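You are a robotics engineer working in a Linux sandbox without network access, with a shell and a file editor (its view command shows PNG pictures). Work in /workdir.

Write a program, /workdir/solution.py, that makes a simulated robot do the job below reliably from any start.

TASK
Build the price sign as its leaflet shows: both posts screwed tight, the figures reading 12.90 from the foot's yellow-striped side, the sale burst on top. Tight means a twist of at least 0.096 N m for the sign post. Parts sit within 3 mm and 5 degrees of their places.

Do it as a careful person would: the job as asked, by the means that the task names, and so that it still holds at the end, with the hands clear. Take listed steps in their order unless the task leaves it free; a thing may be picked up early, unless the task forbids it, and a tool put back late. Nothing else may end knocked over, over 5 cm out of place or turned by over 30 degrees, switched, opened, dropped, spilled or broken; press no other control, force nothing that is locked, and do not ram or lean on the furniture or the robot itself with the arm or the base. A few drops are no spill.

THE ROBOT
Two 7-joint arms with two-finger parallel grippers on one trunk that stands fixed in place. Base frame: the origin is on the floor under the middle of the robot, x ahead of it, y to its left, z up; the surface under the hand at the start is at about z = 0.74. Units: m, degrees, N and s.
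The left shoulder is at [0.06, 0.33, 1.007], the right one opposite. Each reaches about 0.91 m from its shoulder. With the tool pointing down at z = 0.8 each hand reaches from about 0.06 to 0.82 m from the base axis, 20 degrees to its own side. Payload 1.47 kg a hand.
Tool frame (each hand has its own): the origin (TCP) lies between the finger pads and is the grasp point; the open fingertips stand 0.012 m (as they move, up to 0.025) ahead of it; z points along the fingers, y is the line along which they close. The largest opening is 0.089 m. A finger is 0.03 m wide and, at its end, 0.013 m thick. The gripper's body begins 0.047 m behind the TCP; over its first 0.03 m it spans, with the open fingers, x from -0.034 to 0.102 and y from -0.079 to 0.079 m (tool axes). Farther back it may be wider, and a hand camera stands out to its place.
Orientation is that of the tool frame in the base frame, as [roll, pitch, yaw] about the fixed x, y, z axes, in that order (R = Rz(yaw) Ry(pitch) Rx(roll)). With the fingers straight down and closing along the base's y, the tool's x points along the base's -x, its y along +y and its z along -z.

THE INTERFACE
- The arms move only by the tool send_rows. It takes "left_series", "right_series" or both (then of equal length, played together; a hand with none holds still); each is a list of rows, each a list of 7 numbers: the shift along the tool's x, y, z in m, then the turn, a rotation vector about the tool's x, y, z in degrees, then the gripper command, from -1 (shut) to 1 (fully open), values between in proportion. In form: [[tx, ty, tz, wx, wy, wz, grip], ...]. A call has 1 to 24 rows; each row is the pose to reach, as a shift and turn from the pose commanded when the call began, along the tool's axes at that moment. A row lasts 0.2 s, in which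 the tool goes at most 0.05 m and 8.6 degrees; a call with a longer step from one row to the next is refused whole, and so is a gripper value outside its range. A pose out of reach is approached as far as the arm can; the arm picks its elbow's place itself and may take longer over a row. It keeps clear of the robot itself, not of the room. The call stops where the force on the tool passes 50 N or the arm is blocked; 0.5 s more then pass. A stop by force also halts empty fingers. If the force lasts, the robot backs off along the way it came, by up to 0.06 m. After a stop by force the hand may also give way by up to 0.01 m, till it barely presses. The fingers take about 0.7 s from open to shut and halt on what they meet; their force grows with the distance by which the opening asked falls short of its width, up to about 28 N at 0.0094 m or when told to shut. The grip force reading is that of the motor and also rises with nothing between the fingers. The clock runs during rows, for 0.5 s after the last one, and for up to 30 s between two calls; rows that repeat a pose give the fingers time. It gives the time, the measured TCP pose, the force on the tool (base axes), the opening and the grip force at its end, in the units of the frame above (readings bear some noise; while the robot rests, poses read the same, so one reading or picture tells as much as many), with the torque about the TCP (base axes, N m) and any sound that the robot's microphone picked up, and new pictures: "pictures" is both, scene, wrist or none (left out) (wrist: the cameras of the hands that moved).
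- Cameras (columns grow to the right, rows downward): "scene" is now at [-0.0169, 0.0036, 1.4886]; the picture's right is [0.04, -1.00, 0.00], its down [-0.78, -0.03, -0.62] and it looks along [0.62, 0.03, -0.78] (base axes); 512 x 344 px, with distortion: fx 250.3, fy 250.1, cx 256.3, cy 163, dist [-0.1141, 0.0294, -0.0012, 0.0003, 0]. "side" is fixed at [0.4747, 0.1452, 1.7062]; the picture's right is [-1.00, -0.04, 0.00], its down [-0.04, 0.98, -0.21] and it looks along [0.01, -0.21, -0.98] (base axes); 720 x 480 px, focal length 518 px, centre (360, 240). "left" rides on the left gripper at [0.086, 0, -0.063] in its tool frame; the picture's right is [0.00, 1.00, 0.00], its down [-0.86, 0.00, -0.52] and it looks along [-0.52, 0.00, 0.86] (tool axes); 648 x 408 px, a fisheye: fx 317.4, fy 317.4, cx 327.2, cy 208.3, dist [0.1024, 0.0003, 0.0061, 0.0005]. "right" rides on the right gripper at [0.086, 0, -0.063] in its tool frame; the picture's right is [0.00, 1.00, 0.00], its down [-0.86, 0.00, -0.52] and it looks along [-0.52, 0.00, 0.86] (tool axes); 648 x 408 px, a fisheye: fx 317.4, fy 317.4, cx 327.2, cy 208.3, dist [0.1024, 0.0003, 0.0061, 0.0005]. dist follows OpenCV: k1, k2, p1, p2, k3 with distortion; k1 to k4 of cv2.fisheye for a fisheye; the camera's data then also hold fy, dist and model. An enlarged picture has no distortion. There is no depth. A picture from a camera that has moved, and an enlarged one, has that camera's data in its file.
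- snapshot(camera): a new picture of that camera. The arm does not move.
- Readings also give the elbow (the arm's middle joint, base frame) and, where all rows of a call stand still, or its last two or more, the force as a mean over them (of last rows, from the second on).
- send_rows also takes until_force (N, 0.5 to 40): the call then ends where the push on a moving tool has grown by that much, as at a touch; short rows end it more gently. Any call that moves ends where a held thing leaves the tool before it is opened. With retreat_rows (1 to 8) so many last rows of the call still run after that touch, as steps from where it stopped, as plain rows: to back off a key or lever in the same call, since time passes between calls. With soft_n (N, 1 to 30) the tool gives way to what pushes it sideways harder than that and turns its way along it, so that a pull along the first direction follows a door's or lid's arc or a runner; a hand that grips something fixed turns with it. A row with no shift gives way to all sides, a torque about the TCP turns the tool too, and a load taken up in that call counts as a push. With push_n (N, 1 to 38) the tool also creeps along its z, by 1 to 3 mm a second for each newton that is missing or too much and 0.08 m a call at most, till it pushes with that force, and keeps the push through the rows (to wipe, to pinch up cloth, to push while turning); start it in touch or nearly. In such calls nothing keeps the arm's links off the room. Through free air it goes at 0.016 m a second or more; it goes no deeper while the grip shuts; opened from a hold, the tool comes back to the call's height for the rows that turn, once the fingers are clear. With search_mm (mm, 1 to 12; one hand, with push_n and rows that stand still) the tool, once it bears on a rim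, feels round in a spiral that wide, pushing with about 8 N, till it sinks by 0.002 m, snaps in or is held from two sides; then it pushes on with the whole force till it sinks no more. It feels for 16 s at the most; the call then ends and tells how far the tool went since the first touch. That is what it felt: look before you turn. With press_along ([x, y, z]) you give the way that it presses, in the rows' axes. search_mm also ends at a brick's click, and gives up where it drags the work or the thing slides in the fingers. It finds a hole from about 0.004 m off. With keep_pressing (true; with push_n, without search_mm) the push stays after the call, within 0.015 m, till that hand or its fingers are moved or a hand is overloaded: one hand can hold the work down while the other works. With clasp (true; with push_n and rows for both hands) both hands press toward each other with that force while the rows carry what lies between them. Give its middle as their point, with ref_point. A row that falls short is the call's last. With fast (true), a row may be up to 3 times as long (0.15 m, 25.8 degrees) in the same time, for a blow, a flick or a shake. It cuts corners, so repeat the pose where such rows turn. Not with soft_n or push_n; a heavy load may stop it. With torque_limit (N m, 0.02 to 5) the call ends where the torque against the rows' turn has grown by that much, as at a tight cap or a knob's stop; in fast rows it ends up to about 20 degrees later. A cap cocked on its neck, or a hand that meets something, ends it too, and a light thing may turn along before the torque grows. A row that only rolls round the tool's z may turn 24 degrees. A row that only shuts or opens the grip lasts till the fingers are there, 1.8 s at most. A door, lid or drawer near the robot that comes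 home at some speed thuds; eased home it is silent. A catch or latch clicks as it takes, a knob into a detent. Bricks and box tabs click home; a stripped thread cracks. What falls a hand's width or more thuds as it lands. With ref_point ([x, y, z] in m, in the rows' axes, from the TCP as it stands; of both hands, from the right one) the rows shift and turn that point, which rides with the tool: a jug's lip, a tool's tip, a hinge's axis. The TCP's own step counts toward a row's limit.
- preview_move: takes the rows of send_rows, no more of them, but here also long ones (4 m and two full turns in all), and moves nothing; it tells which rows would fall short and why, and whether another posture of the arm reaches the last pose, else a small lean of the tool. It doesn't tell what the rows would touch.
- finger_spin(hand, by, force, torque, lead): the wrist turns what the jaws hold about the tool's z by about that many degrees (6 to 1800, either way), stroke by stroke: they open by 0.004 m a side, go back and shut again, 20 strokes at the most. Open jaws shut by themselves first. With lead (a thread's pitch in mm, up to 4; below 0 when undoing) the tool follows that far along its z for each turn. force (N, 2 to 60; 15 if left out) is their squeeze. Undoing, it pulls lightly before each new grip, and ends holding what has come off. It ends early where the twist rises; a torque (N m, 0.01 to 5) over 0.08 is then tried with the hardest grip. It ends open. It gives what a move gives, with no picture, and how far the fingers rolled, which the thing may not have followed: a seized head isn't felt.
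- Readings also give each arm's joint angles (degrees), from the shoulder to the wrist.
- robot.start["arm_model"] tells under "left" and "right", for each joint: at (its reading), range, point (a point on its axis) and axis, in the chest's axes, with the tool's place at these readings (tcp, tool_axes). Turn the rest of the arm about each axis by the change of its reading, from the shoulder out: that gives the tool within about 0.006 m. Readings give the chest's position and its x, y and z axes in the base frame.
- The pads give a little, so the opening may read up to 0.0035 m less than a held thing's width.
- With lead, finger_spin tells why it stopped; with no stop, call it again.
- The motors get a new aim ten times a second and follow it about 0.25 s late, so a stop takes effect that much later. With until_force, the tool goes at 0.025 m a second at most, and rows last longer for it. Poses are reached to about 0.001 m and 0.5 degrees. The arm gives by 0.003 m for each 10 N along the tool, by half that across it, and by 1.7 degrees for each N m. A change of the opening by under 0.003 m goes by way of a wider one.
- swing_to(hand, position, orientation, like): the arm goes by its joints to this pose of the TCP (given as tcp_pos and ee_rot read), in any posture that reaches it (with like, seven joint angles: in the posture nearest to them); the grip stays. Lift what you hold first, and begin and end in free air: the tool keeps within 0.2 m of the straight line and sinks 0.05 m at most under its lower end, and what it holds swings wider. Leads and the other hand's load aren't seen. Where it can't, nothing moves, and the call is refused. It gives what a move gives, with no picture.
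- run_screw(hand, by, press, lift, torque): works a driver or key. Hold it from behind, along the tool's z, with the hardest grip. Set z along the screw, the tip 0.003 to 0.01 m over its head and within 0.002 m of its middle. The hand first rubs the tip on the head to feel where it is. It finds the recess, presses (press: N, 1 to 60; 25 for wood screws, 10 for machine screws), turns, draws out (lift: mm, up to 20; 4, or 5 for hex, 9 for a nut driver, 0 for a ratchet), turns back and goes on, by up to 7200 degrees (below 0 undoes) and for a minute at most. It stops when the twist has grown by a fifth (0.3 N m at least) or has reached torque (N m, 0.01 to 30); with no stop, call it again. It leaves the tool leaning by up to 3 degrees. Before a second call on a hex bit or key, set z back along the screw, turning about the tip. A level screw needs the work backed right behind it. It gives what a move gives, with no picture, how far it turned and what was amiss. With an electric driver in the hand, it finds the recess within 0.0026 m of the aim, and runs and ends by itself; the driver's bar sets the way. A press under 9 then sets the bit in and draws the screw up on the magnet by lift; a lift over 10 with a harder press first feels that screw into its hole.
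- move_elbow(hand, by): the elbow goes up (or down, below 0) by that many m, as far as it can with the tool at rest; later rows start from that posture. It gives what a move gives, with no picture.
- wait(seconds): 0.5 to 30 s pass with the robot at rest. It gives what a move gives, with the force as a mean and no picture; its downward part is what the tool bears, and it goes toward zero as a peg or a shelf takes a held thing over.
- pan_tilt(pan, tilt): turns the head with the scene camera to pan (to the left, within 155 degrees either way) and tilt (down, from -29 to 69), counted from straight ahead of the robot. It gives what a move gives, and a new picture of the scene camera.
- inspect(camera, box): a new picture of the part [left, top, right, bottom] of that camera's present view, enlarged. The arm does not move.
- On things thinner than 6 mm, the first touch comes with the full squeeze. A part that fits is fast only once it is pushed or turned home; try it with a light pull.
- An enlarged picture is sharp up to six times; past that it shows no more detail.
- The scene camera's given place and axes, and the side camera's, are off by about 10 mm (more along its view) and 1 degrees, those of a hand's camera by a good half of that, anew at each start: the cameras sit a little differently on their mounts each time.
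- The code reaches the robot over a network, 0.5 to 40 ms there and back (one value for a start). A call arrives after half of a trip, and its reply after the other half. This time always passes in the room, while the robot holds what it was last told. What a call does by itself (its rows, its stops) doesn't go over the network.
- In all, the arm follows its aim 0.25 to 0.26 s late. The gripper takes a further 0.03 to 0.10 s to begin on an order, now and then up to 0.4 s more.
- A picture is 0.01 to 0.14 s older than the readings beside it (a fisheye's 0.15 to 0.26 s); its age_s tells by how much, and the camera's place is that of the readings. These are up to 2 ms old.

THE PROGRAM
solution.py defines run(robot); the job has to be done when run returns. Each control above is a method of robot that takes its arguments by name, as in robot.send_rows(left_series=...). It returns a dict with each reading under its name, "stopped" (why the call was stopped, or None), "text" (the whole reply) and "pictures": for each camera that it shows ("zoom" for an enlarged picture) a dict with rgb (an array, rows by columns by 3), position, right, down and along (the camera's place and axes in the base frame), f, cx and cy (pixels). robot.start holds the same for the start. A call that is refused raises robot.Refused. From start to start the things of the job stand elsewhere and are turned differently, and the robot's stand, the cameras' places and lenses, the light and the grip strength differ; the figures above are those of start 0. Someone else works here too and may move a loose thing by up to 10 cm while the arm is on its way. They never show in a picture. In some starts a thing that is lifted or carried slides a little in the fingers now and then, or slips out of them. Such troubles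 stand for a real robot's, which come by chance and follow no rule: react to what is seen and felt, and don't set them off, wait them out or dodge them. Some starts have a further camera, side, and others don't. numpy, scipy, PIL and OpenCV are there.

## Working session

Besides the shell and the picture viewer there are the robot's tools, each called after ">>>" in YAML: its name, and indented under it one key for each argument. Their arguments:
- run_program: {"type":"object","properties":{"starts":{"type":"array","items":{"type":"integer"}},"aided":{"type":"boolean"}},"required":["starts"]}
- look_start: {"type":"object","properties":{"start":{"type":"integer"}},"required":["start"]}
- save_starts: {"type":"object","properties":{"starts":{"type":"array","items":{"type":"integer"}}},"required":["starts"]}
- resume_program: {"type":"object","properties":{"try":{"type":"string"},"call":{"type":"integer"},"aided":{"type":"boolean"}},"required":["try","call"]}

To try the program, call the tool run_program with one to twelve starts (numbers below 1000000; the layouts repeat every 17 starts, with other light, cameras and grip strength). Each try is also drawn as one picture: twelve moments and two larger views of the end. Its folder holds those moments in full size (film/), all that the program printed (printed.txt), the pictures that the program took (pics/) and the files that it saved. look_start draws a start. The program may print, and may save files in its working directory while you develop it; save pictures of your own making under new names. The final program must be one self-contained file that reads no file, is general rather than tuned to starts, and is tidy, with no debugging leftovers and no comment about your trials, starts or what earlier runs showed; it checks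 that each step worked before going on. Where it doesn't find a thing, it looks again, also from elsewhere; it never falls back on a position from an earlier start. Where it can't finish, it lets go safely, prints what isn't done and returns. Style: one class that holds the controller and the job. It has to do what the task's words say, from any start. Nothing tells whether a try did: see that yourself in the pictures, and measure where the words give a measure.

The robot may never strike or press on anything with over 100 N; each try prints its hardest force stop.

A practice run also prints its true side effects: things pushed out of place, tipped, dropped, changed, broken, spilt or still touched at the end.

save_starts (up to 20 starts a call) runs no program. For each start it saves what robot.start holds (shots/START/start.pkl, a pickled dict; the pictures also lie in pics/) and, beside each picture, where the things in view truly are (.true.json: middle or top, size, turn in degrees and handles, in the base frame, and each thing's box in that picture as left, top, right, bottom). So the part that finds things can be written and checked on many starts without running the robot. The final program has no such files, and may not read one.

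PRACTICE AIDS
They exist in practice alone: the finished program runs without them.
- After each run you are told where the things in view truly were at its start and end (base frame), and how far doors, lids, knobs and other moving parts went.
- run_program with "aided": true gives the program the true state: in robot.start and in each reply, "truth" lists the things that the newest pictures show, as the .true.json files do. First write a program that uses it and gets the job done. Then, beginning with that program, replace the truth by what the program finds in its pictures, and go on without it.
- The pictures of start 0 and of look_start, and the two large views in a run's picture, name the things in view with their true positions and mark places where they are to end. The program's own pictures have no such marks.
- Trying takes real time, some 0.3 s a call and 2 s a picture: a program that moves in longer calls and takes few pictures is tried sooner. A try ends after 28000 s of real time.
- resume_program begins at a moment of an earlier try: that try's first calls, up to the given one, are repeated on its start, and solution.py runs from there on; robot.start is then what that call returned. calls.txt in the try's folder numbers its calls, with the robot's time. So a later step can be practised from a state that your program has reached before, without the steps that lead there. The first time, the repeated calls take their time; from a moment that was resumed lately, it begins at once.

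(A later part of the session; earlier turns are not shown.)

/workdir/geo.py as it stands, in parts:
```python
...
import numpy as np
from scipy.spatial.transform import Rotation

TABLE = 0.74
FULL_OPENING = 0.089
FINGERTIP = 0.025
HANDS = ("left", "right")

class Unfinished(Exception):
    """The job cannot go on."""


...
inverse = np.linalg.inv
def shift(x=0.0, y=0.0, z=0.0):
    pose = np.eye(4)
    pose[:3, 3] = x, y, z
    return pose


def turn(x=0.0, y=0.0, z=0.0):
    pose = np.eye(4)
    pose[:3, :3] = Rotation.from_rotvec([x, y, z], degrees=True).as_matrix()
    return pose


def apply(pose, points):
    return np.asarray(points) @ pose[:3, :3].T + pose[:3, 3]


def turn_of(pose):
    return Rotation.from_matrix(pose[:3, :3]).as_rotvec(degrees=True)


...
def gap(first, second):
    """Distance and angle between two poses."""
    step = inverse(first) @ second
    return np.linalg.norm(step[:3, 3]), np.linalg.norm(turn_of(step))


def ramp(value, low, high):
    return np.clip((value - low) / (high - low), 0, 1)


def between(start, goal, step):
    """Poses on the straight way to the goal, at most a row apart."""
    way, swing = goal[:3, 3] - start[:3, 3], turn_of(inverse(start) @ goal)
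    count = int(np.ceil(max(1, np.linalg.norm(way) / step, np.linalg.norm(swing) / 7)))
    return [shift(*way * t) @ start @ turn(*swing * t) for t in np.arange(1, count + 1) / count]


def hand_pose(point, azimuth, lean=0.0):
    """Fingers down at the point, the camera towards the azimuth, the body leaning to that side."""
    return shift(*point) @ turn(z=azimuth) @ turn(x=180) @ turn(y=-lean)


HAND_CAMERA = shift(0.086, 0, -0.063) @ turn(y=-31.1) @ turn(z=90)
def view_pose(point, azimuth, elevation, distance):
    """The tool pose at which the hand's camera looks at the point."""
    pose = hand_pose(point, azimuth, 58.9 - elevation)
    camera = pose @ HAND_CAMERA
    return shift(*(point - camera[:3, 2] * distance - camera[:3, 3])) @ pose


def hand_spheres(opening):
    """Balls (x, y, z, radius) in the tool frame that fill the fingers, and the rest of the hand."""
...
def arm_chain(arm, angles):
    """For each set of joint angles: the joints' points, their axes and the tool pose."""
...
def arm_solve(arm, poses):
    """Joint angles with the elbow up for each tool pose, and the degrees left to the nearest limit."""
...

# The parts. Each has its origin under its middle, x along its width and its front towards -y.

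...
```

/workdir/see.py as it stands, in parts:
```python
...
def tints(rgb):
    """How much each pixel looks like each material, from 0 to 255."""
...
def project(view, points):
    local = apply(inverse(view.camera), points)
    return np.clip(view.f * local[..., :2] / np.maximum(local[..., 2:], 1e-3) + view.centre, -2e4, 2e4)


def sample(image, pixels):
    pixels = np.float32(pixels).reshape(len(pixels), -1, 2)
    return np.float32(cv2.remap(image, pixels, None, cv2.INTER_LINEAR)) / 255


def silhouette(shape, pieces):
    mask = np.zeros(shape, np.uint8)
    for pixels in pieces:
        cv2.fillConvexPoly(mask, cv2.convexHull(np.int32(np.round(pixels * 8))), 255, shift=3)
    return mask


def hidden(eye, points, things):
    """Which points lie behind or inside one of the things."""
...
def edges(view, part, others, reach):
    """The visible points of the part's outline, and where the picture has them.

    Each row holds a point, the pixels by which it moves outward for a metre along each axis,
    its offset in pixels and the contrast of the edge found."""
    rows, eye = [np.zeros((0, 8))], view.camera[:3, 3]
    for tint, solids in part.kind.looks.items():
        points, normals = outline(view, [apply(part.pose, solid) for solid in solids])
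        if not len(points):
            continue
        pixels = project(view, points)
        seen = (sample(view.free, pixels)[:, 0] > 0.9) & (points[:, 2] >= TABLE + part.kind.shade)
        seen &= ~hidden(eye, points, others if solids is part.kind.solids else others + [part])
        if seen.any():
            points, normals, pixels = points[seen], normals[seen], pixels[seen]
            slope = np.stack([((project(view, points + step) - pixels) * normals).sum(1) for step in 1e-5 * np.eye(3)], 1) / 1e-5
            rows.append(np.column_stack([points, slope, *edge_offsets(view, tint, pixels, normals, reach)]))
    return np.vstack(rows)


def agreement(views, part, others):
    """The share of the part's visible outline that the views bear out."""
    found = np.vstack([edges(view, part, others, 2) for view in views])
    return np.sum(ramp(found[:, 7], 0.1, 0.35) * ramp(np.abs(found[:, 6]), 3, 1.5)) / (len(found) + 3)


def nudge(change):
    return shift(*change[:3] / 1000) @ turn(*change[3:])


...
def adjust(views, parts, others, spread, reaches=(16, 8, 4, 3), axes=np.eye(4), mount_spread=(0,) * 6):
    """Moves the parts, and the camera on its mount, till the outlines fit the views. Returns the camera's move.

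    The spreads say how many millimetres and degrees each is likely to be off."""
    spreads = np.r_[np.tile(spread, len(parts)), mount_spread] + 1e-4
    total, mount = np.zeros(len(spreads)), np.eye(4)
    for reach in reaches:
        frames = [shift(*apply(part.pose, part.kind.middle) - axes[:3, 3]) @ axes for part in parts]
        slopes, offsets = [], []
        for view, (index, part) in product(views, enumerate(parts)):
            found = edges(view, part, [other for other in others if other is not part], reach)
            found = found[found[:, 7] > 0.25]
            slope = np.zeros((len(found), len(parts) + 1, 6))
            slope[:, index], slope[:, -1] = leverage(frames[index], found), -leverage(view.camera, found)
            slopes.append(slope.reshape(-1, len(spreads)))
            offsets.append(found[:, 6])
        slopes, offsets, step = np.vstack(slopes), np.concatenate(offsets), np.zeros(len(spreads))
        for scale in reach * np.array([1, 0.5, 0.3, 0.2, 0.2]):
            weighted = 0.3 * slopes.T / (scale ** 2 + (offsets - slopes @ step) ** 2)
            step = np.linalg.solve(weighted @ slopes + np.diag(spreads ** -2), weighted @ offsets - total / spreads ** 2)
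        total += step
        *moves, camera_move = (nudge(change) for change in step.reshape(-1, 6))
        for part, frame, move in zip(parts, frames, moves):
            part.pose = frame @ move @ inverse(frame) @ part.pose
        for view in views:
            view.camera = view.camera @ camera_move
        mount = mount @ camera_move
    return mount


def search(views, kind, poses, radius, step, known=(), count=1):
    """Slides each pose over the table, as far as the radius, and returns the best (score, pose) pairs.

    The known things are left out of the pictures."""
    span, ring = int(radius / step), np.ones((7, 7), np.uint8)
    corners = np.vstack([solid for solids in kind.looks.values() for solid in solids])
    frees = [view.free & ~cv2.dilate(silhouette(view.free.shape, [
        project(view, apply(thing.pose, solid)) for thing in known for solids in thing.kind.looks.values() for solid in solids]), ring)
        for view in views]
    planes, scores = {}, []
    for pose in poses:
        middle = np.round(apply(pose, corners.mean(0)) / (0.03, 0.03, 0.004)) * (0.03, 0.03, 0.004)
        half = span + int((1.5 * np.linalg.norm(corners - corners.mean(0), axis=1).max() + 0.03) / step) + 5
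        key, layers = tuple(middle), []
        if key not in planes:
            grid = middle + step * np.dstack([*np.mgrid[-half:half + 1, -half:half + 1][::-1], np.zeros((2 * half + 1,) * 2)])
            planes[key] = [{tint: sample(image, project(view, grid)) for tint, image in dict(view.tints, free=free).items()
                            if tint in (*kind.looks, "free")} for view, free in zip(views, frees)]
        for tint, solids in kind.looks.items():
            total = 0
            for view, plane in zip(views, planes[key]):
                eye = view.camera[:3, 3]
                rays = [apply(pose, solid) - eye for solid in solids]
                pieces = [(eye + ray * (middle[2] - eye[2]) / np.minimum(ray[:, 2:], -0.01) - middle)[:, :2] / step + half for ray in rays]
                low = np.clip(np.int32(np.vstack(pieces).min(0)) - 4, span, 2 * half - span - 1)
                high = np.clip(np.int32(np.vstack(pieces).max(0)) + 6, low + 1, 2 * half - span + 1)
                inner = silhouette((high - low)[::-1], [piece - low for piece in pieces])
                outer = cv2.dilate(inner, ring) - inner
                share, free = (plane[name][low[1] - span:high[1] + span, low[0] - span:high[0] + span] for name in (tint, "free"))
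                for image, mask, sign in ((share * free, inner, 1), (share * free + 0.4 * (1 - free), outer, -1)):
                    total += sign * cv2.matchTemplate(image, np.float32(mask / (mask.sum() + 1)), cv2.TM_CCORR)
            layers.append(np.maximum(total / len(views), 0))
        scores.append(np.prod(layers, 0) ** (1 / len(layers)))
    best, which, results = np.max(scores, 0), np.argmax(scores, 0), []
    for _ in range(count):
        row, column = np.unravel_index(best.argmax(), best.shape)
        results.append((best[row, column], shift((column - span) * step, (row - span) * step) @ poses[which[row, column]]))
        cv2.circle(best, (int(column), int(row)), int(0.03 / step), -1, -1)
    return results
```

View /workdir/my/a.png

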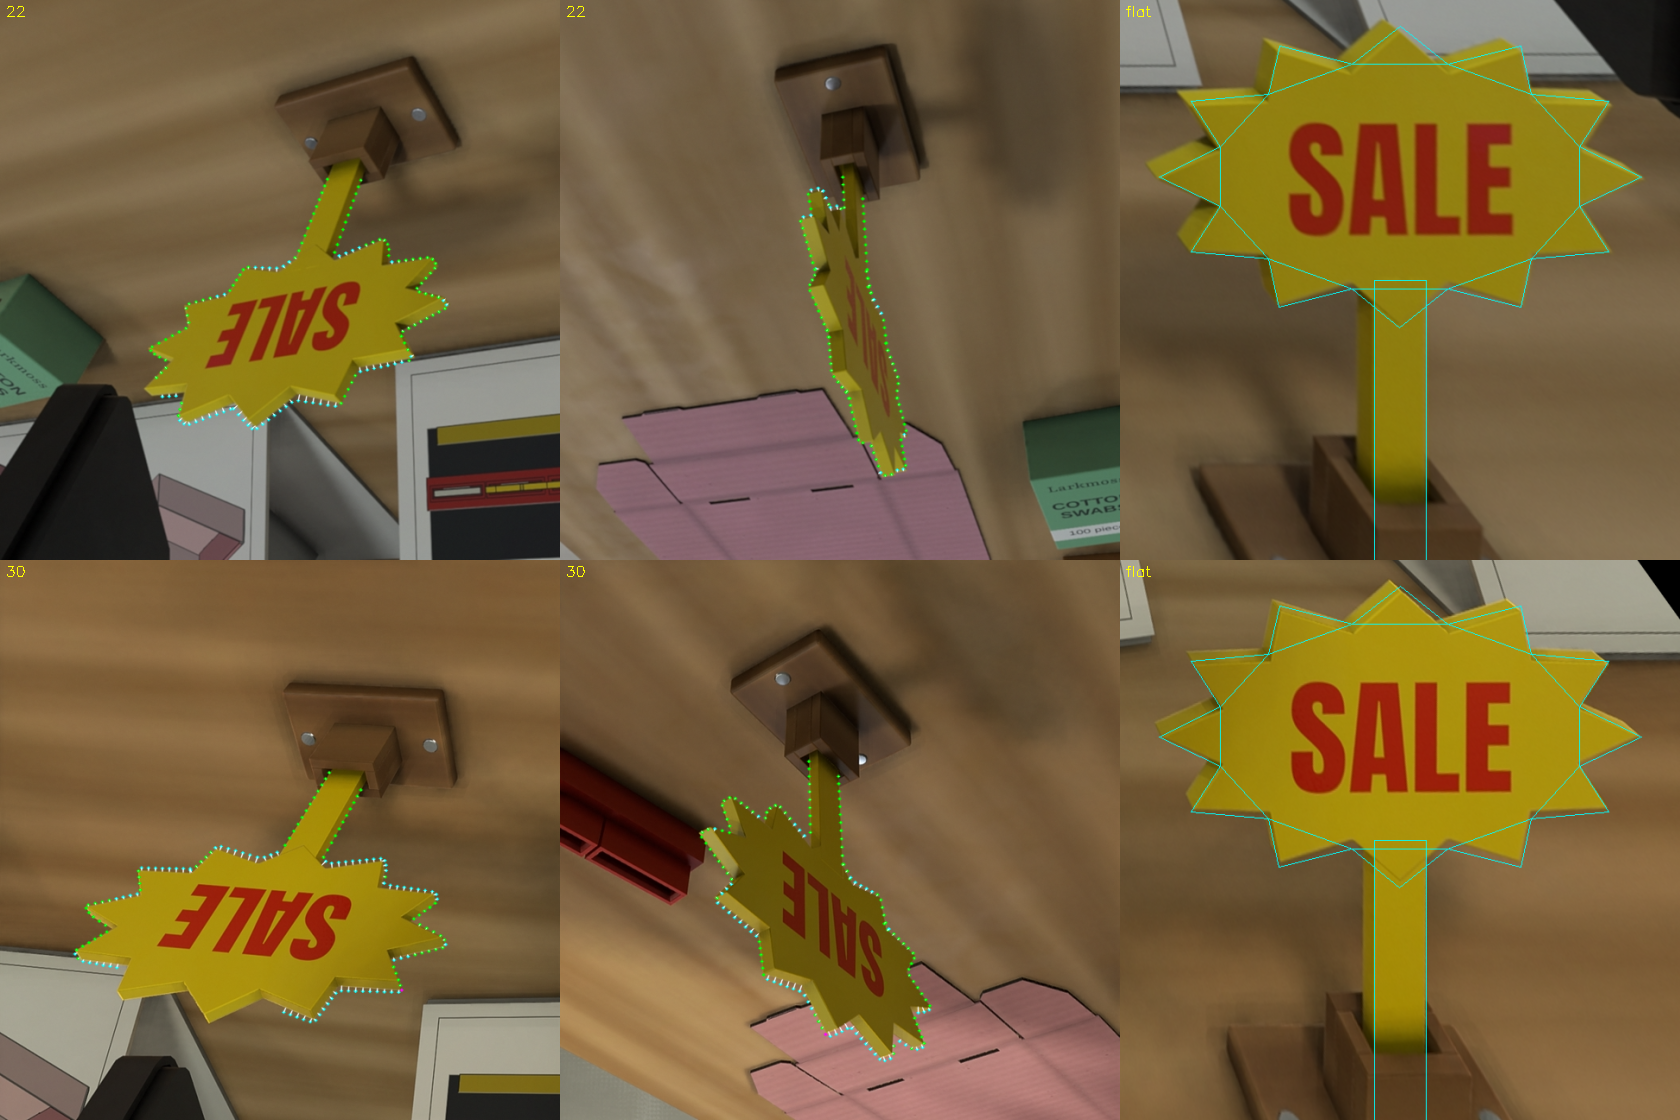

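```bash
cd /workdir; python3 - <<'E'
s=open('geo.py').read()
s=s.replace('''class Unfinished(Exception):
    """The job cannot go on."""
''','''class Mishap(Exception):
    """A step went wrong; it can be tried again."""


class Unfinished(Exception):
    """The job cannot go on."""
''')
i=s.index('# The parts.')
s=s[:i]+'''# The things. Each has its origin under its middle, x along its width and its front towards -y.

def block(length, width, bottom, top, x=0.0, y=0.0):
    return np.array([(x + i * length / 2, y + j * width / 2, z) for i in (-1, 1) for j in (-1, 1) for z in (bottom, top)])


def rod(radius, bottom, top, x=0.0):
    return np.array([(x + radius * np.cos(a), radius * np.sin(a), z) for a in np.radians(range(0, 360, 30)) for z in (bottom, top)])


def star():
    """The burst's head: its core and its twelve spikes."""
    angles = np.radians(range(0, 360, 15))
    reach = np.tile([1, 0.76], 12)
    rim = np.c_[0.056 * reach * np.cos(angles), 0.0952 + 0.0338 * reach * np.sin(angles)]
    pieces = [rim[1::2]] + [rim[[i - 1, i, i + 1]] for i in range(0, 24, 2)]
    return [np.array([(x, y, z) for x, z in piece for y in (-0.002, 0.002)]) for piece in pieces]


def pinch(tip, azimuth, lean):
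    """A grasp with the fingertips at that point of the part."""
    return hand_pose(tip, azimuth, lean) @ shift(z=-FINGERTIP)


def side_grasps(azimuth, height, beyond, width):
    """Slanting grasps for a part that has fallen over; the fingertips' corners reach so far beyond its middle."""
    grasps = []
    for side, lean, sign in product((azimuth, azimuth + 180), (40, 50, 60, 70, 80), (-1, 1)):
        corner = 0.0125 * np.cos(np.radians(lean)) + 0.003 * (1 - np.sin(np.radians(lean)))
        tip = apply(turn(z=side), (sign * (corner - beyond), 0, height))
        grasps.append(Record(pose=pinch(tip, side, sign * lean), width=width, firm=False))
    return grasps


def top_grasps(poses, width):
    return [Record(pose=pose, width=width, firm=True) for pose in poses]


def kind_of(name, solids, looks, attitudes=(np.eye(4),), **traits):
    """A kind of thing: the convex solids it fills, those that show in each tint, and the ways it can stand or lie."""
    corners = np.vstack(solids)
    middle = (corners.min(0) + corners.max(0)) / 2
    return Record(**dict(dict(shade=-1.0, fallen_looks=looks, play=0.0, flips=[turn(z=0), turn(z=180)]), **traits),
                  name=name, solids=solids, looks=looks, corners=corners, middle=middle,
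                  radius=np.linalg.norm(corners - middle, axis=1).max(),
                  boxes=np.array([(solid.min(0), solid.max(0)) for solid in solids]),
                  attitudes=[shift(*-apply(way, middle)[:2], -apply(way, corners)[:, 2].min()) @ way for way in attitudes])


def looks_of(kind, pose):
    return kind.looks if pose[2, 2] > 0.7 else kind.fallen_looks


def middle_of(thing):
    return apply(thing.pose, thing.kind.middle)


STUDS = (-0.06, 0.06)
SOCKETS = dict(zip("1290", (-0.0787, -0.034, 0.034, 0.0787)))
PEGS = (-0.04, 0.04)
RACK_SLOTS = 0.067 * (np.arange(6) - 2.5)
FOOT_TOP, POST_BODY, THREAD, SOCKET_FLOOR, HOLDER_FLOOR = 0.017, 0.07, 0.004, 0.015, 0.008
FOOT_TRAIL = 0.135
UPRIGHT, FLAT = np.eye(4), turn(x=90)

FOOT = kind_of(
    "foot", [block(0.199, 0.09, 0, 0.016)] + [block(0.008, 0.008, 0, 0.029, x) for x in STUDS],
    dict(dark=[block(0.199, 0.0776, 0, 0.016, y=0.0058)],
         yellow=[block(0.184, 0.012, 0.016, 0.0165, y=-0.039), block(0.184, 0.0003, 0.0075, 0.0165, y=-0.045)]),
    shade=0.006, flips=[UPRIGHT])

POST_SOLIDS = [rod(0.01, 0, POST_BODY), rod(0.004, POST_BODY, 0.083)]
POST = kind_of(
    "post", POST_SOLIDS, dict(pale=[rod(0.01, POST_BODY - 0.0004, POST_BODY)]), (UPRIGHT, turn(y=90)),
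    fallen_looks=dict(pale=POST_SOLIDS), depth=0.012, turns=range(0, 360, 30),
    grasps=top_grasps([pinch((0, 0, 0.02), a, 0) for a in range(0, 360, 30)], 0.02) + side_grasps(0, 0.038, 0.008, 0.02))

RAIL_SOLIDS = [block(0.2035, 0.0216, 0, 0.017), block(0.0193, 0.0113, 0.017, 0.039)]
RAIL_SOLIDS += [block(0.0425, 0.0112, 0.017, 0.0295, x) for x in SOCKETS.values()]
RAIL = kind_of(
    "rail", RAIL_SOLIDS, dict(red=RAIL_SOLIDS), (UPRIGHT, FLAT), depth=0.013, turns=(0, 180),
    grasps=top_grasps([pinch((0, 0, 0.019 + 0.016 * abs(np.sin(np.radians(lean)))), a, lean)
                       for a in (0, 180) for lean in (0, 12, -12, -24, -36)], 0.0115))

TILE_SOLIDS = [block(0.036, 0.0045, 0, 0.056)]
TILE = kind_of(
    "tile", TILE_SOLIDS, dict(pale=TILE_SOLIDS), (UPRIGHT, FLAT, turn(y=90)), depth=0.015, turns=(0,), play=0.7,
    flips=[turn(z=a) @ way for a in (0, 180) for way in (UPRIGHT, shift(z=0.056) @ turn(y=180))],
    grasps=top_grasps([pinch((0, 0, 0.0185 + abs(lean) / 4000), a, lean) for a in (0, 180) for lean in (0, 12, -12, 24, -24, -36)], 0.0045)
    + side_grasps(90, 0.033, 0.0018, 0.036))

BURST_SOLIDS = [block(0.012, 0.004, 0, 0.07)] + star()
BURST = kind_of(
    "burst", BURST_SOLIDS, dict(yellow=BURST_SOLIDS), (UPRIGHT, FLAT), depth=0.025, turns=(0, 180), play=2.5,
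    grasps=top_grasps([pinch((0, 0, 0.094), a, lean) @ shift(z=0.02 - abs(lean) / 2000)
                       for a in (0, 180) for lean in (0, 15, -15, -30, -40, -50, -60)], 0.004)
    + side_grasps(90, 0.045, 0.0016, 0.012))

RACK = kind_of("tile rack", [block(0.41, 0.03, 0, HOLDER_FLOOR)] + [block(0.044, 0.013, 0, 0.023, x) for x in RACK_SLOTS], {})
HOLDER = kind_of("post holder", [block(0.13, 0.05, 0, HOLDER_FLOOR)] + [block(0.008, 0.008, 0, 0.02, x) for x in PEGS], {})
STAND = kind_of("burst stand", [block(0.06, 0.04, 0, HOLDER_FLOOR), block(0.026, 0.018, 0, 0.034)], {})
FULL_RACK = kind_of("row of tiles", RACK.solids, dict(pale=[block(0.036, 0.0045, 0.02, 0.064, x) for x in RACK_SLOTS]))
FULL_HOLDER = kind_of("pair of posts", HOLDER.solids, dict(pale=[rod(0.01, 0.0776, 0.078, x) for x in PEGS]))
FULL_STAND = kind_of("burst in its stand", STAND.solids, dict(yellow=[solid + (0, 0, HOLDER_FLOOR) for solid in star()]))
LEAFLET = kind_of("leaflet", [block(0.43, 0.02, -0.01, 0.3, y=0.01)],
                  dict(pale=[block(0.42, 0, 0, 0.03)], ink=[block(0.135, 0, 0.03, 0.092, 0.125)]), flips=[UPRIGHT])
LEAFLET.attitudes = [turn(x=-27)]

# The centre lines of the printed figures, in millimetres across and up the tile.
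STROKES = {
    "0": [(0, 49), (5, 47), (8, 41), (8, 29), (5, 23), (0, 21), (-5, 23), (-8, 29), (-8, 41), (-5, 47), (0, 49)],
    "1": [(-5, 44), (1, 49), (1, 21)],
    "2": [(-7, 44), (-4, 48), (0, 49), (5, 47), (7, 42), (5, 36), (-8, 21), (8, 21)],
    "5": [(7, 49), (-6, 49), (-7, 37), (0, 39), (6, 36), (8, 30), (5, 23), (0, 21), (-7, 24)],
    "7": [(-8, 49), (8, 49), (-2, 21)],
    "9": [(8, 41), (5, 35), (0, 33), (-5, 35), (-8, 41), (-5, 47), (0, 49), (5, 47), (8, 41), (8, 28), (5, 23), (0, 21), (-6, 24)],
}
'''
open('geo.py','w').write(s)

s=open('see.py').read()
s=s.replace("for tint, solids in part.kind.looks.items():\n        points, normals","for tint, solids in looks_of(part.kind, part.pose).items():\n        points, normals")
s=s.replace("seen &= ~hidden(eye, points, others if solids is part.kind.solids else others + [part])","seen &= ~hidden(eye, points, [thing for thing in others if thing is not part] + [part] * (solids is not part.kind.solids))")
s=s.replace("found = edges(view, part, [other for other in others if other is not part], reach)","found = edges(view, part, others, reach)")
s=s.replace("shift(*apply(part.pose, part.kind.middle) - axes[:3, 3])","shift(*middle_of(part) - axes[:3, 3])")
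s=s[:s.index("def agreement")]+'''def agreement(views, part, others):
    """The share of the part's visible outline that the views bear out, and the weight of that evidence."""
    found = np.vstack([edges(view, part, others, 2) for view in views])
    borne_out = np.sum(ramp(found[:, 7], 0.1, 0.35) * ramp(np.abs(found[:, 6]), 3.5, 2))
    return borne_out / (len(found) + 3), borne_out - 0.35 * len(found)


'''+s[s.index("def nudge"):s.index("def search")]+'''def search(views, kind, poses, radius, step, known=(), count=1):
    """Slides the poses, which differ by turns about the upright, over the table as far as the radius.

    Returns the best (score, pose) pairs. The known things are left out of the pictures."""
    looks, span, ring = looks_of(kind, poses[0]), int(radius / step), np.ones((7, 7), np.uint8)
    corners = np.vstack([solid for solids in looks.values() for solid in solids])
    placed = np.vstack([apply(pose, corners) for pose in poses])
    middle = placed.mean(0)
    half = span + int(1.5 * np.linalg.norm(placed - middle, axis=1).max() / step) + 6
    grid = middle + step * np.dstack([*np.mgrid[-half:half + 1, -half:half + 1][::-1], np.zeros((2 * half + 1,) * 2)])
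    scores = np.zeros((len(poses), len(looks), 2 * span + 1, 2 * span + 1), np.float32)
    for view in views:
        eye, pixels = view.camera[:3, 3], project(view, grid)
        covered = silhouette(view.free.shape, [project(view, apply(thing.pose, solid)) for thing in known for solid in thing.kind.solids])
        free = sample(view.free & ~cv2.dilate(covered, ring), pixels)
        for layer, (tint, solids) in enumerate(looks.items()):
            share = sample(view.tints[tint], pixels) * free
            doubt = share + 0.4 * (1 - free)
            for score, pose in zip(scores[:, layer], poses):
                rays = [apply(pose, solid) - eye for solid in solids]
                pieces = [(eye + ray * (middle[2] - eye[2]) / np.minimum(ray[:, 2:], -0.01) - middle)[:, :2] / step + half for ray in rays]
                low = np.clip(np.int32(np.vstack(pieces).min(0)) - 4, span, 2 * half - span - 1)
                high = np.clip(np.int32(np.vstack(pieces).max(0)) + 6, low + 1, 2 * half - span + 1)
                window = np.s_[low[1] - span:high[1] + span, low[0] - span:high[0] + span]
                inner = silhouette((high - low)[::-1], [piece - low for piece in pieces])
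                for image, mask, sign in ((share, inner, 1), (doubt, cv2.dilate(inner, ring) - inner, -1)):
                    score += sign * cv2.matchTemplate(image[window], np.float32(mask / (mask.sum() + 1)), cv2.TM_CCORR)
    scores = np.maximum(scores / len(views), 0).prod(1) ** (1 / len(looks))
    best, results = scores.max(0), []
    for _ in range(count):
        row, column = np.unravel_index(best.argmax(), best.shape)
        results.append((best[row, column], shift((column - span) * step, (row - span) * step) @ poses[scores[:, row, column].argmax()]))
        cv2.circle(best, (int(column), int(row)), int(0.03 / step), -1, -1)
    return results


def legibility(views, pose, figure, others):
    """How well the front of a tile at that pose shows the figure, in the view that shows it best."""
    across, up = np.meshgrid(np.arange(-13, 14), np.arange(17, 54))
    ink = cv2.polylines(np.zeros((4 * 37, 4 * 27), np.uint8), [4 * np.int32(STROKES[figure]) - (-54, 66)], False, 255, 18)
    ink = cv2.resize(ink, (27, 37), interpolation=cv2.INTER_AREA).ravel()
    face, best = np.column_stack([across.ravel(), np.full(across.size, -2.3), up.ravel()]) / 1000, 0
    for view in views:
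        eye, points = view.camera[:3, 3], apply(pose, face)
        sight = apply(inverse(pose), eye) - TILE.middle
        seen = (sample(view.free, project(view, points))[:, 0] > 0.9) & ~hidden(eye, points, others)
        if -sight[1] < 0.25 * np.linalg.norm(sight) or seen.mean() < 0.55:
            continue
        for x, z in product((-0.0015, 0, 0.0015), repeat=2):
            light = sample(view.rgb, project(view, apply(pose, face[seen] + (x, 0, z))))[:, 0].sum(1)
            contrast = light.std() / light.mean()
            if contrast > 0.1:
                best = max(best, -np.corrcoef(light, ink[seen])[0, 1] * ramp(contrast, 0.1, 0.25))
    return best
'''
open('see.py','w').write(s)
E
cat > ctl.py <<'E'
from see import *


class Controller:
    def __init__(self, robot):
        self.robot = robot
        self.now = robot.start
        chest = np.array(self.now["chest position"])
        self.arms = {hand: Record(
            at=np.array(model["at"]), range=np.array(model["range"]), points=model["point"] + chest,
            axes=model["axis"] / np.linalg.norm(model["axis"], axis=1, keepdims=True), tcp=model["tcp"] + chest,
            tool=Rotation.from_matrix(np.transpose(model["tool_axes"])).as_matrix())
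            for hand, model in robot.start["arm_model"].items()}
        self.lenses = {camera: Record(f=picture["f"], centre=np.array([picture["cx"], picture["cy"]]), size=picture["rgb"].shape[1::-1])
                       for camera, picture in robot.start["pictures"].items()}
        self.mounts = {camera: np.eye(4) for camera in ("scene", *HANDS)}
        self.opening = dict.fromkeys(HANDS, FULL_OPENING)
        self.hand = self.load = self.head = self.overview = None
        self.things, self.steps = [], []

    # Moving the arms

    def call(self, name, **arguments):
        reply = getattr(self.robot, name)(**arguments)
        if "left_tcp_pos" in reply:
            self.now = reply
        if self.load and abs(self.reading("gripper_width") - self.load.width) > 0.0038:
            part, self.load = self.load.part, None
            part.lost = True
            raise Mishap(f"the {part.kind.name} slipped out of the fingers")
        return reply

    def reading(self, name, hand=None):
        return np.array(self.now[f"{hand or self.hand}_{name}"])

    def tool(self, hand=None):
        pose = shift(*self.reading("tcp_pos", hand))
        pose[:3, :3] = Rotation.from_euler("xyz", self.reading("ee_rot", hand), degrees=True).as_matrix()
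        return pose

    def rows(self, path, **options):
        """Sends the poses as rows; returns why the call was stopped, if it was."""
        back, grip = inverse(self.tool()), 2 * self.opening[self.hand] / FULL_OPENING - 1
        series = [[float(v) for v in (*(back @ pose)[:3, 3], *turn_of(back @ pose), grip)] for pose in path]
        return self.call("send_rows", **{self.hand + "_series": series}, **options)["stopped"]

    def line(self, goal, step=0.02, **options):
        path = between(self.tool(), goal, step) + [goal]
        for first in range(0, len(path), 24):
            stopped = self.rows(path[first:first + 24], **options)
            if stopped:
                return stopped
        return None

    def rise(self, height):
        self.line(shift(z=height) @ self.tool(), 0.01)

    def settle(self, goal):
        """Goes straight to the goal and takes out what error is left."""
        for _ in range(3):
            distance, angle = gap(self.tool(), goal)
            if distance < 0.0006 and angle < 0.5:
                break
            self.line(goal, 0.012)

    def jaws(self, opening):
        self.opening[self.hand] = min(opening, FULL_OPENING)
        self.rows([self.tool()] * 2)
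        return self.reading("gripper_width")

    def swing(self, goal):
        """Goes to the goal by the joints, or straight where the arm finds no such way."""
        angles = arm_solve(self.arms[self.hand], goal[None])[0][0]
        orientation = Rotation.from_matrix(goal[:3, :3]).as_euler("xyz", degrees=True)
        try:
            self.call("swing_to", hand=self.hand, position=goal[:3, 3].tolist(), orientation=orientation.tolist(), like=angles.tolist())
            self.rows([self.tool()])
        except self.robot.Refused:
            self.line(goal)

    def travel(self, goal):
        """Takes the hand to the goal, as high over the things on the table as is needed."""
        arm, start = self.arms[self.hand], self.tool()

        def raised(pose, rise):
            inward = (arm.points[0] - pose[:3, 3]) * (1, 1, 0)
            return shift(*inward * max(0, rise - 0.04) * 0.6) @ shift(z=rise) @ pose

        def room(rises):
            first, last = raised(start, rises[0]), raised(goal, rises[1])
            ends, spare = arm_solve(arm, np.array([first, last]))
            if spare[1] < 0 or (rises[0] and spare[0] < 0):
                return -1
            if not rises[0]:
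                ends[0] = self.reading("joint angles")
            legs = arm_solve(arm, np.array(between(start, first, 0.02) + between(goal, last, 0.02)))[0]
            on_arc, on_legs = (np.min(self.clearance(self.hand, angles, self.opening[self.hand], load=self.load))
                               for angles in (np.linspace(*ends, 40), legs))
            return min(on_arc, on_legs + 0.02)

        rooms = {}
        for rises in sorted(product((0, 0.04, 0.09, 0.15), repeat=2), key=sum):
            rooms[rises] = room(rises)
            if rooms[rises] > 0.025:
                break
        rises = max(rooms, key=lambda rises: rooms[rises] - 0.02 * sum(rises))
        if rises[0]:
            self.line(raised(start, rises[0]))
        self.swing(raised(goal, rises[1]))
        if rises[1]:
            self.line(goal)
        distance, angle = gap(self.tool(), goal)
        if distance > 0.015 or angle > 6:
            raise Mishap(f"the {self.hand} hand did not get there")

    def rest_pose(self, hand):
        side = 1 if hand == "left" else -1
        return hand_pose((0.25, 0.36 * side, 1.08), -120 * side)

    def park(self):
        if gap(self.tool(), self.rest_pose(self.hand))[0] > 0.02:
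            self.travel(self.rest_pose(self.hand))

    def use(self, hand):
        """Makes this the working hand; the other one gets out of the way."""
        if hand != self.hand:
            self.park()
        self.hand = hand

    # Room and reach

    def others(self, *parts):
        """The things whose places are known, without these and without what the hand holds."""
        parts += (self.load.part,) if self.load else ()
        return [thing for thing in self.things if not thing.lost and not any(thing is part for part in parts)]

    def distances(self, points, without=(), table=True):
        """Distance of each point from the table and the things on it."""
        nearest = points[..., 2] - TABLE if table else np.full(points.shape[:-1], np.inf)
        for thing in self.others(*without):
            near = np.linalg.norm(points - middle_of(thing), axis=-1) < thing.kind.radius + 0.11
            local = apply(inverse(thing.pose), points[near])[:, None]
            beyond = np.maximum(thing.kind.boxes[:, 0] - local, local - thing.kind.boxes[:, 1])
            nearest[near] = np.minimum(nearest[near], np.linalg.norm(np.maximum(beyond, 0), axis=-1).min(1))
        return nearest

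    def clearance(self, hand, angles, opening, target=None, load=None):
        """For each posture, the room round the fingers and their load, and round the hand and arm."""
        joints, _, tools = arm_chain(self.arms[hand], angles)
        fingers, body = hand_spheres(opening)
        if load:
            corners = apply(inverse(load.grasp), load.part.kind.corners)
            fingers = np.vstack([fingers, np.c_[corners, np.zeros(len(corners))]])
        near, far = (balls[:, :3] @ tools[:, :3, :3].transpose(0, 2, 1) + tools[:, None, :3, 3] for balls in (fingers, body))
        share = np.linspace(0, 1, 6)[:, None]
        forearm = joints[:, 3:4] * (1 - share) + joints[:, 5:6] * share
        return ((self.distances(near, [target]) - fingers[:, 3]).min(1),
                np.minimum((self.distances(far) - body[:, 3]).min(1), self.distances(forearm).min(1) - 0.07))

    def strain(self, hand, poses, opening, target=None, margin=0.0):
        """What it costs to put the tool at each pose: endless where it is out of reach or would collide."""
        angles, spare = arm_solve(self.arms[hand], poses)
        cost, reached = np.full(len(poses), np.inf), spare > 0
        if reached.any():
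            fingers, body = np.array(self.clearance(hand, angles[reached], opening, target)) - margin
            tight = ramp(fingers, 0.004, 0) + 2 * ramp(body, 0.03, 0) ** 2 + ramp(spare[reached], 25, 0) ** 2
            cost[reached] = np.where((fingers > 0) & (body > 0.002), tight, np.inf)
        return cost
E
cat > eye.py <<'E'
from ctl import *


class Eyes(Controller):
    # Taking pictures

    def turn_head(self, pan, tilt):
        picture = self.call("pan_tilt", pan=pan, tilt=tilt)["pictures"]["scene"]
        self.head = shift(*picture["position"])
        self.head[:3, :3] = Rotation.from_matrix(np.transpose([picture[axis] for axis in ("right", "down", "along")])).as_matrix()

    def robot_solids(self, hand, camera):
        """Solids that enclose what the camera can see of this arm."""
        fingers, body = hand_spheres(self.reading("gripper_width", hand))
        groups = [fingers[fingers[:, 1] * side > 0] for side in (-1, 1)] + [ball[None] for ball in body if camera != hand or ball[0] < 0.05]
        rays = np.array([ray for ray in product((-1, 0, 1), repeat=3) if any(ray)])
        rays = 1.15 * rays / np.linalg.norm(rays, axis=1, keepdims=True)
        solids = [apply(self.tool(hand), np.vstack([ball[:3] + ball[3] * rays for ball in group])) for group in groups]
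        if camera == "scene":
            joints = arm_chain(self.arms[hand], self.reading("joint angles", hand)[None])[0][0]
            solids += [np.vstack([joints[k] + 0.075 * rays for k in link]) for link in ((1, 3), (3, 5))]
        return solids

    def view(self, camera, point, radius):
        """An enlarged picture of what lies within the radius of the point."""
        pose = (self.head if camera == "scene" else self.tool(camera) @ HAND_CAMERA) @ self.mounts[camera]
        lens, local = self.lenses[camera], apply(inverse(pose), point)
        aside = np.hypot(*local[:2]) + 1e-9
        angle = np.arctan2(aside, local[2])
        half = max(45, lens.f * np.arctan(radius / np.linalg.norm(local)))
        pixel = np.clip(lens.centre + lens.f * angle * (1 + 0.15 * angle ** 2) * local[:2] / aside, 0, lens.size)
        box = [int(edge) for corner in (pixel - half, pixel + half) for edge in np.clip(corner, 0, lens.size)]
        picture = self.call("inspect", camera=camera, box=box)["pictures"]["zoom"]
        rgb = np.ascontiguousarray(picture["rgb"], np.uint8)
        view = Record(rgb=rgb, tints=tints(rgb), camera=pose, f=picture["f"], centre=np.array([picture["cx"], picture["cy"]]))
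        solids = [solid for hand in HANDS if camera in ("scene", hand) for solid in self.robot_solids(hand, camera)]
        ahead = [project(view, solid) for solid in solids if apply(inverse(pose), solid)[:, 2].min() > 0.01]
        view.free = cv2.erode(~silhouette(rgb.shape[:2], ahead), np.ones((5, 5)), borderValue=0)
        return view

    def views_of(self, thing, count, distance=0.21, radius=None, taken=()):
        """Pictures of the thing by the working hand, from sides that differ from each other and from those taken."""
        point, eyes = middle_of(thing), [view.camera[:3, 3] for view in taken]
        poses = np.array([view_pose(point, *way, distance) for way in product(range(0, 360, 20), (48, 60, 72))])
        cameras = (poses @ HAND_CAMERA)[:, :3, 3]
        marks = apply(thing.pose, np.vstack([solid for solids in looks_of(thing.kind, thing.pose).values() for solid in solids]))
        costs = self.strain(self.hand, poses, FULL_OPENING, margin=0.025)
        for index in np.flatnonzero(np.isfinite(costs)):
            costs[index] += 5 * hidden(cameras[index], marks, self.others(thing)).mean()
        views = []
        while len(views) < count and np.isfinite(costs).any():
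            alike = sum(3 * ramp((cameras - point) @ (eye - point) / np.linalg.norm(eye - point) / distance, 0.45, 1) ** 2 for eye in eyes)
            index = np.argmin(costs + alike + np.array([gap(self.tool(), pose)[1] for pose in poses]) / 400)
            costs[index] = np.inf
            self.travel(poses[index])
            if self.opening[self.hand] < FULL_OPENING:
                self.jaws(FULL_OPENING)
            views.append(self.view(self.hand, point, radius or thing.kind.radius + 0.05))
            eyes.append(cameras[index])
        return views

    # Finding things

    def guesses(self, views, thing, point, radius, step, count, heights=(0,)):
        """Likely poses of the thing within the radius of the point, best first."""
        kind, found = thing.kind, []
        tints_shown = set(kind.looks)
        known = [other for other in self.others(thing) if other.kind is LEAFLET or tints_shown & set(other.kind.looks) and other.kind is not FOOT]
        pitch = min(15, np.degrees(6 * step / kind.radius))
        for attitude, height in product(kind.attitudes, heights):
            poses = [shift(*point[:2], TABLE + height) @ turn(z=a) @ attitude for a in np.arange(0, 360, pitch)]
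            for _, pose in search(views, kind, poses, radius, step, known, count):
                spot = pose @ inverse(attitude)
                found += search(views, kind, [spot @ turn(z=a * pitch / 2) @ attitude for a in range(-3, 4)], 7 * step, 0.6 * step, known)
        return sorted(found, key=lambda guess: -guess[0])

    def head_guesses(self, thing, least):
        """Likely poses of the thing as the head sees it: looking ahead, then to either side."""
        for pan, side in ((0, 0), (25, 0.25), (-25, -0.25)):
            self.turn_head(pan, 48)
            point = np.array([0.55, side, TABLE])
            for score, pose in self.guesses([self.view("scene", point, 0.6)], thing, point, 0.45, 0.004, 3)[:3]:
                if score > least:
                    yield pose

    def spot(self, thing, least=0.45):
        """Takes the thing's place from the head's overview, or from a new look if that doesn't show it."""
        thing.lost = True
        score, thing.pose = self.guesses([self.overview], thing, (0.55, 0), 0.45, 0.004, 3)[0]
        if score < least:
            thing.pose = next(self.head_guesses(thing, 0.8 * least), None)
        if thing.pose is None:
            raise Mishap(f"the {thing.kind.name} is not to be seen")
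        thing.lost = False

    def calibrate(self, hand):
        """Finds how the hand's camera sits on its mount, from pictures of the foot, the rail and the rack."""
        self.use(hand)
        marks, views = [self.foot, self.rail, self.rack], []
        for thing, count, distance in ((self.rack, 3, 0.22), (self.rail, 1, 0.3), (self.foot, 1, 0.32), (self.foot, 2, 0.23)):
            views += self.views_of(thing, count, distance, 0.65 * distance, views[-1:])
        before = self.foot.pose[:3, 3] + self.rail.pose[:3, 3]
        self.mounts[hand] = self.mounts[hand] @ adjust(views, marks[:2], self.others(), ON_TABLE, (80, 60, 40, 24), mount_spread=(7, 7, 7, 0.4, 0.4, 0.4))
        self.rack.pose = shift(*(self.foot.pose[:3, 3] + self.rail.pose[:3, 3] - before) / 2) @ self.rack.pose
        self.mounts[hand] = self.mounts[hand] @ adjust(views, marks, self.others(), ON_TABLE, (30, 20, 12, 6, 3, 3), mount_spread=(7, 7, 7, 1, 1, 1))
        if min(agreement(views, thing, self.others())[0] for thing in marks) < 0.5:
            self.mounts[hand] = np.eye(4)
            raise Mishap("the pictures of the table disagree")
        return views

    def read_rack(self, views):
        """The figure on each tile of the rack; the rack is turned so that its front is the printed side."""
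        readings = []
        for flip in RACK.flips:
            poses = [self.rack.pose @ flip @ shift(x, 0, HOLDER_FLOOR) for x in RACK_SLOTS]
            table = np.array([[legibility(views, pose, figure, self.others()) for pose in poses] for figure in STROKES])
            rows, columns = linear_sum_assignment(-table)
            readings.append((min(score for figure, score in zip(STROKES, table[rows, columns]) if figure in SOCKETS),
                             {figure: poses[column] for figure, column in zip(STROKES, columns)}))
        score, poses = max(readings, key=lambda reading: reading[0])
        if score < 0.55:
            raise Mishap("the figures cannot be read")
        return poses

    def survey(self):
        """Finds all things on the table and calibrates the three cameras on them."""
        def thing(kind, pose=None, **traits):
            self.things.append(Record(kind=kind, pose=pose, lost=pose is None, placed=False, **traits))
            return self.things[-1]

        for self.hand in HANDS:
            self.park()
        self.things = []
        self.turn_head(0, 48)
        self.overview = self.view("scene", (0.55, 0, TABLE), 0.6)
        self.leaflet, self.rack, self.foot, self.rail, self.stand, self.holder = map(thing, (LEAFLET, FULL_RACK, FOOT, RAIL, FULL_STAND, FULL_HOLDER))
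        for found in self.things:
            self.spot(found, 0.25 if found is self.holder else 0.45)
        views = [view for hand in HANDS[::-1] for view in self.calibrate(hand)]
        marks = [self.foot, self.rail, self.rack]
        for chosen, reaches in ((marks[:2], (24, 16, 10)), (marks, (6, 4, 3))):
            self.mounts["scene"] = self.mounts["scene"] @ adjust([self.overview], chosen, self.others(), (0,) * 6, reaches, mount_spread=(7, 7, 12, 1, 1, 1))
        self.spot(self.leaflet)
        adjust([self.overview], [self.leaflet], self.others(), ON_TABLE, (4, 3))
        self.spot(self.stand)
        self.spot(self.holder, 0.25)
        for found in (self.holder, self.stand):
            self.locate(found)
        self.park()
        self.turn_head(0, 48)
        views += [self.view("scene", apply(self.rack.pose, (x, 0, 0.04)), 0.12) for x in (-0.1, 0.1)]
        self.tiles = {figure: thing(TILE, pose, figure=figure) for figure, pose in self.read_rack(views).items()}
        self.posts = [thing(POST, self.holder.pose @ shift(x, 0, HOLDER_FLOOR)) for x in PEGS]
        self.burst = thing(BURST, self.stand.pose @ shift(z=HOLDER_FLOOR))
        self.rack.kind, self.holder.kind, self.stand.kind = RACK, HOLDER, STAND
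E
sed -i 's/^from scipy.spatial.transform import Rotation/from scipy.optimize import linear_sum_assignment\nfrom scipy.spatial.transform import Rotation/' geo.py
python3 - <<'E'
s=open('/workdir/see.py').read()
s=s.replace('''def nudge(change):''','''# How many millimetres and degrees a thing is likely to be off: along and about x, y and z.
ON_TABLE = (25, 25, 0, 0, 0, 4)
ANYHOW = (10, 10, 10, 12, 12, 12)


def nudge(change):''')
open('/workdir/see.py','w').write(s)
E
```

```text
(no output)
```

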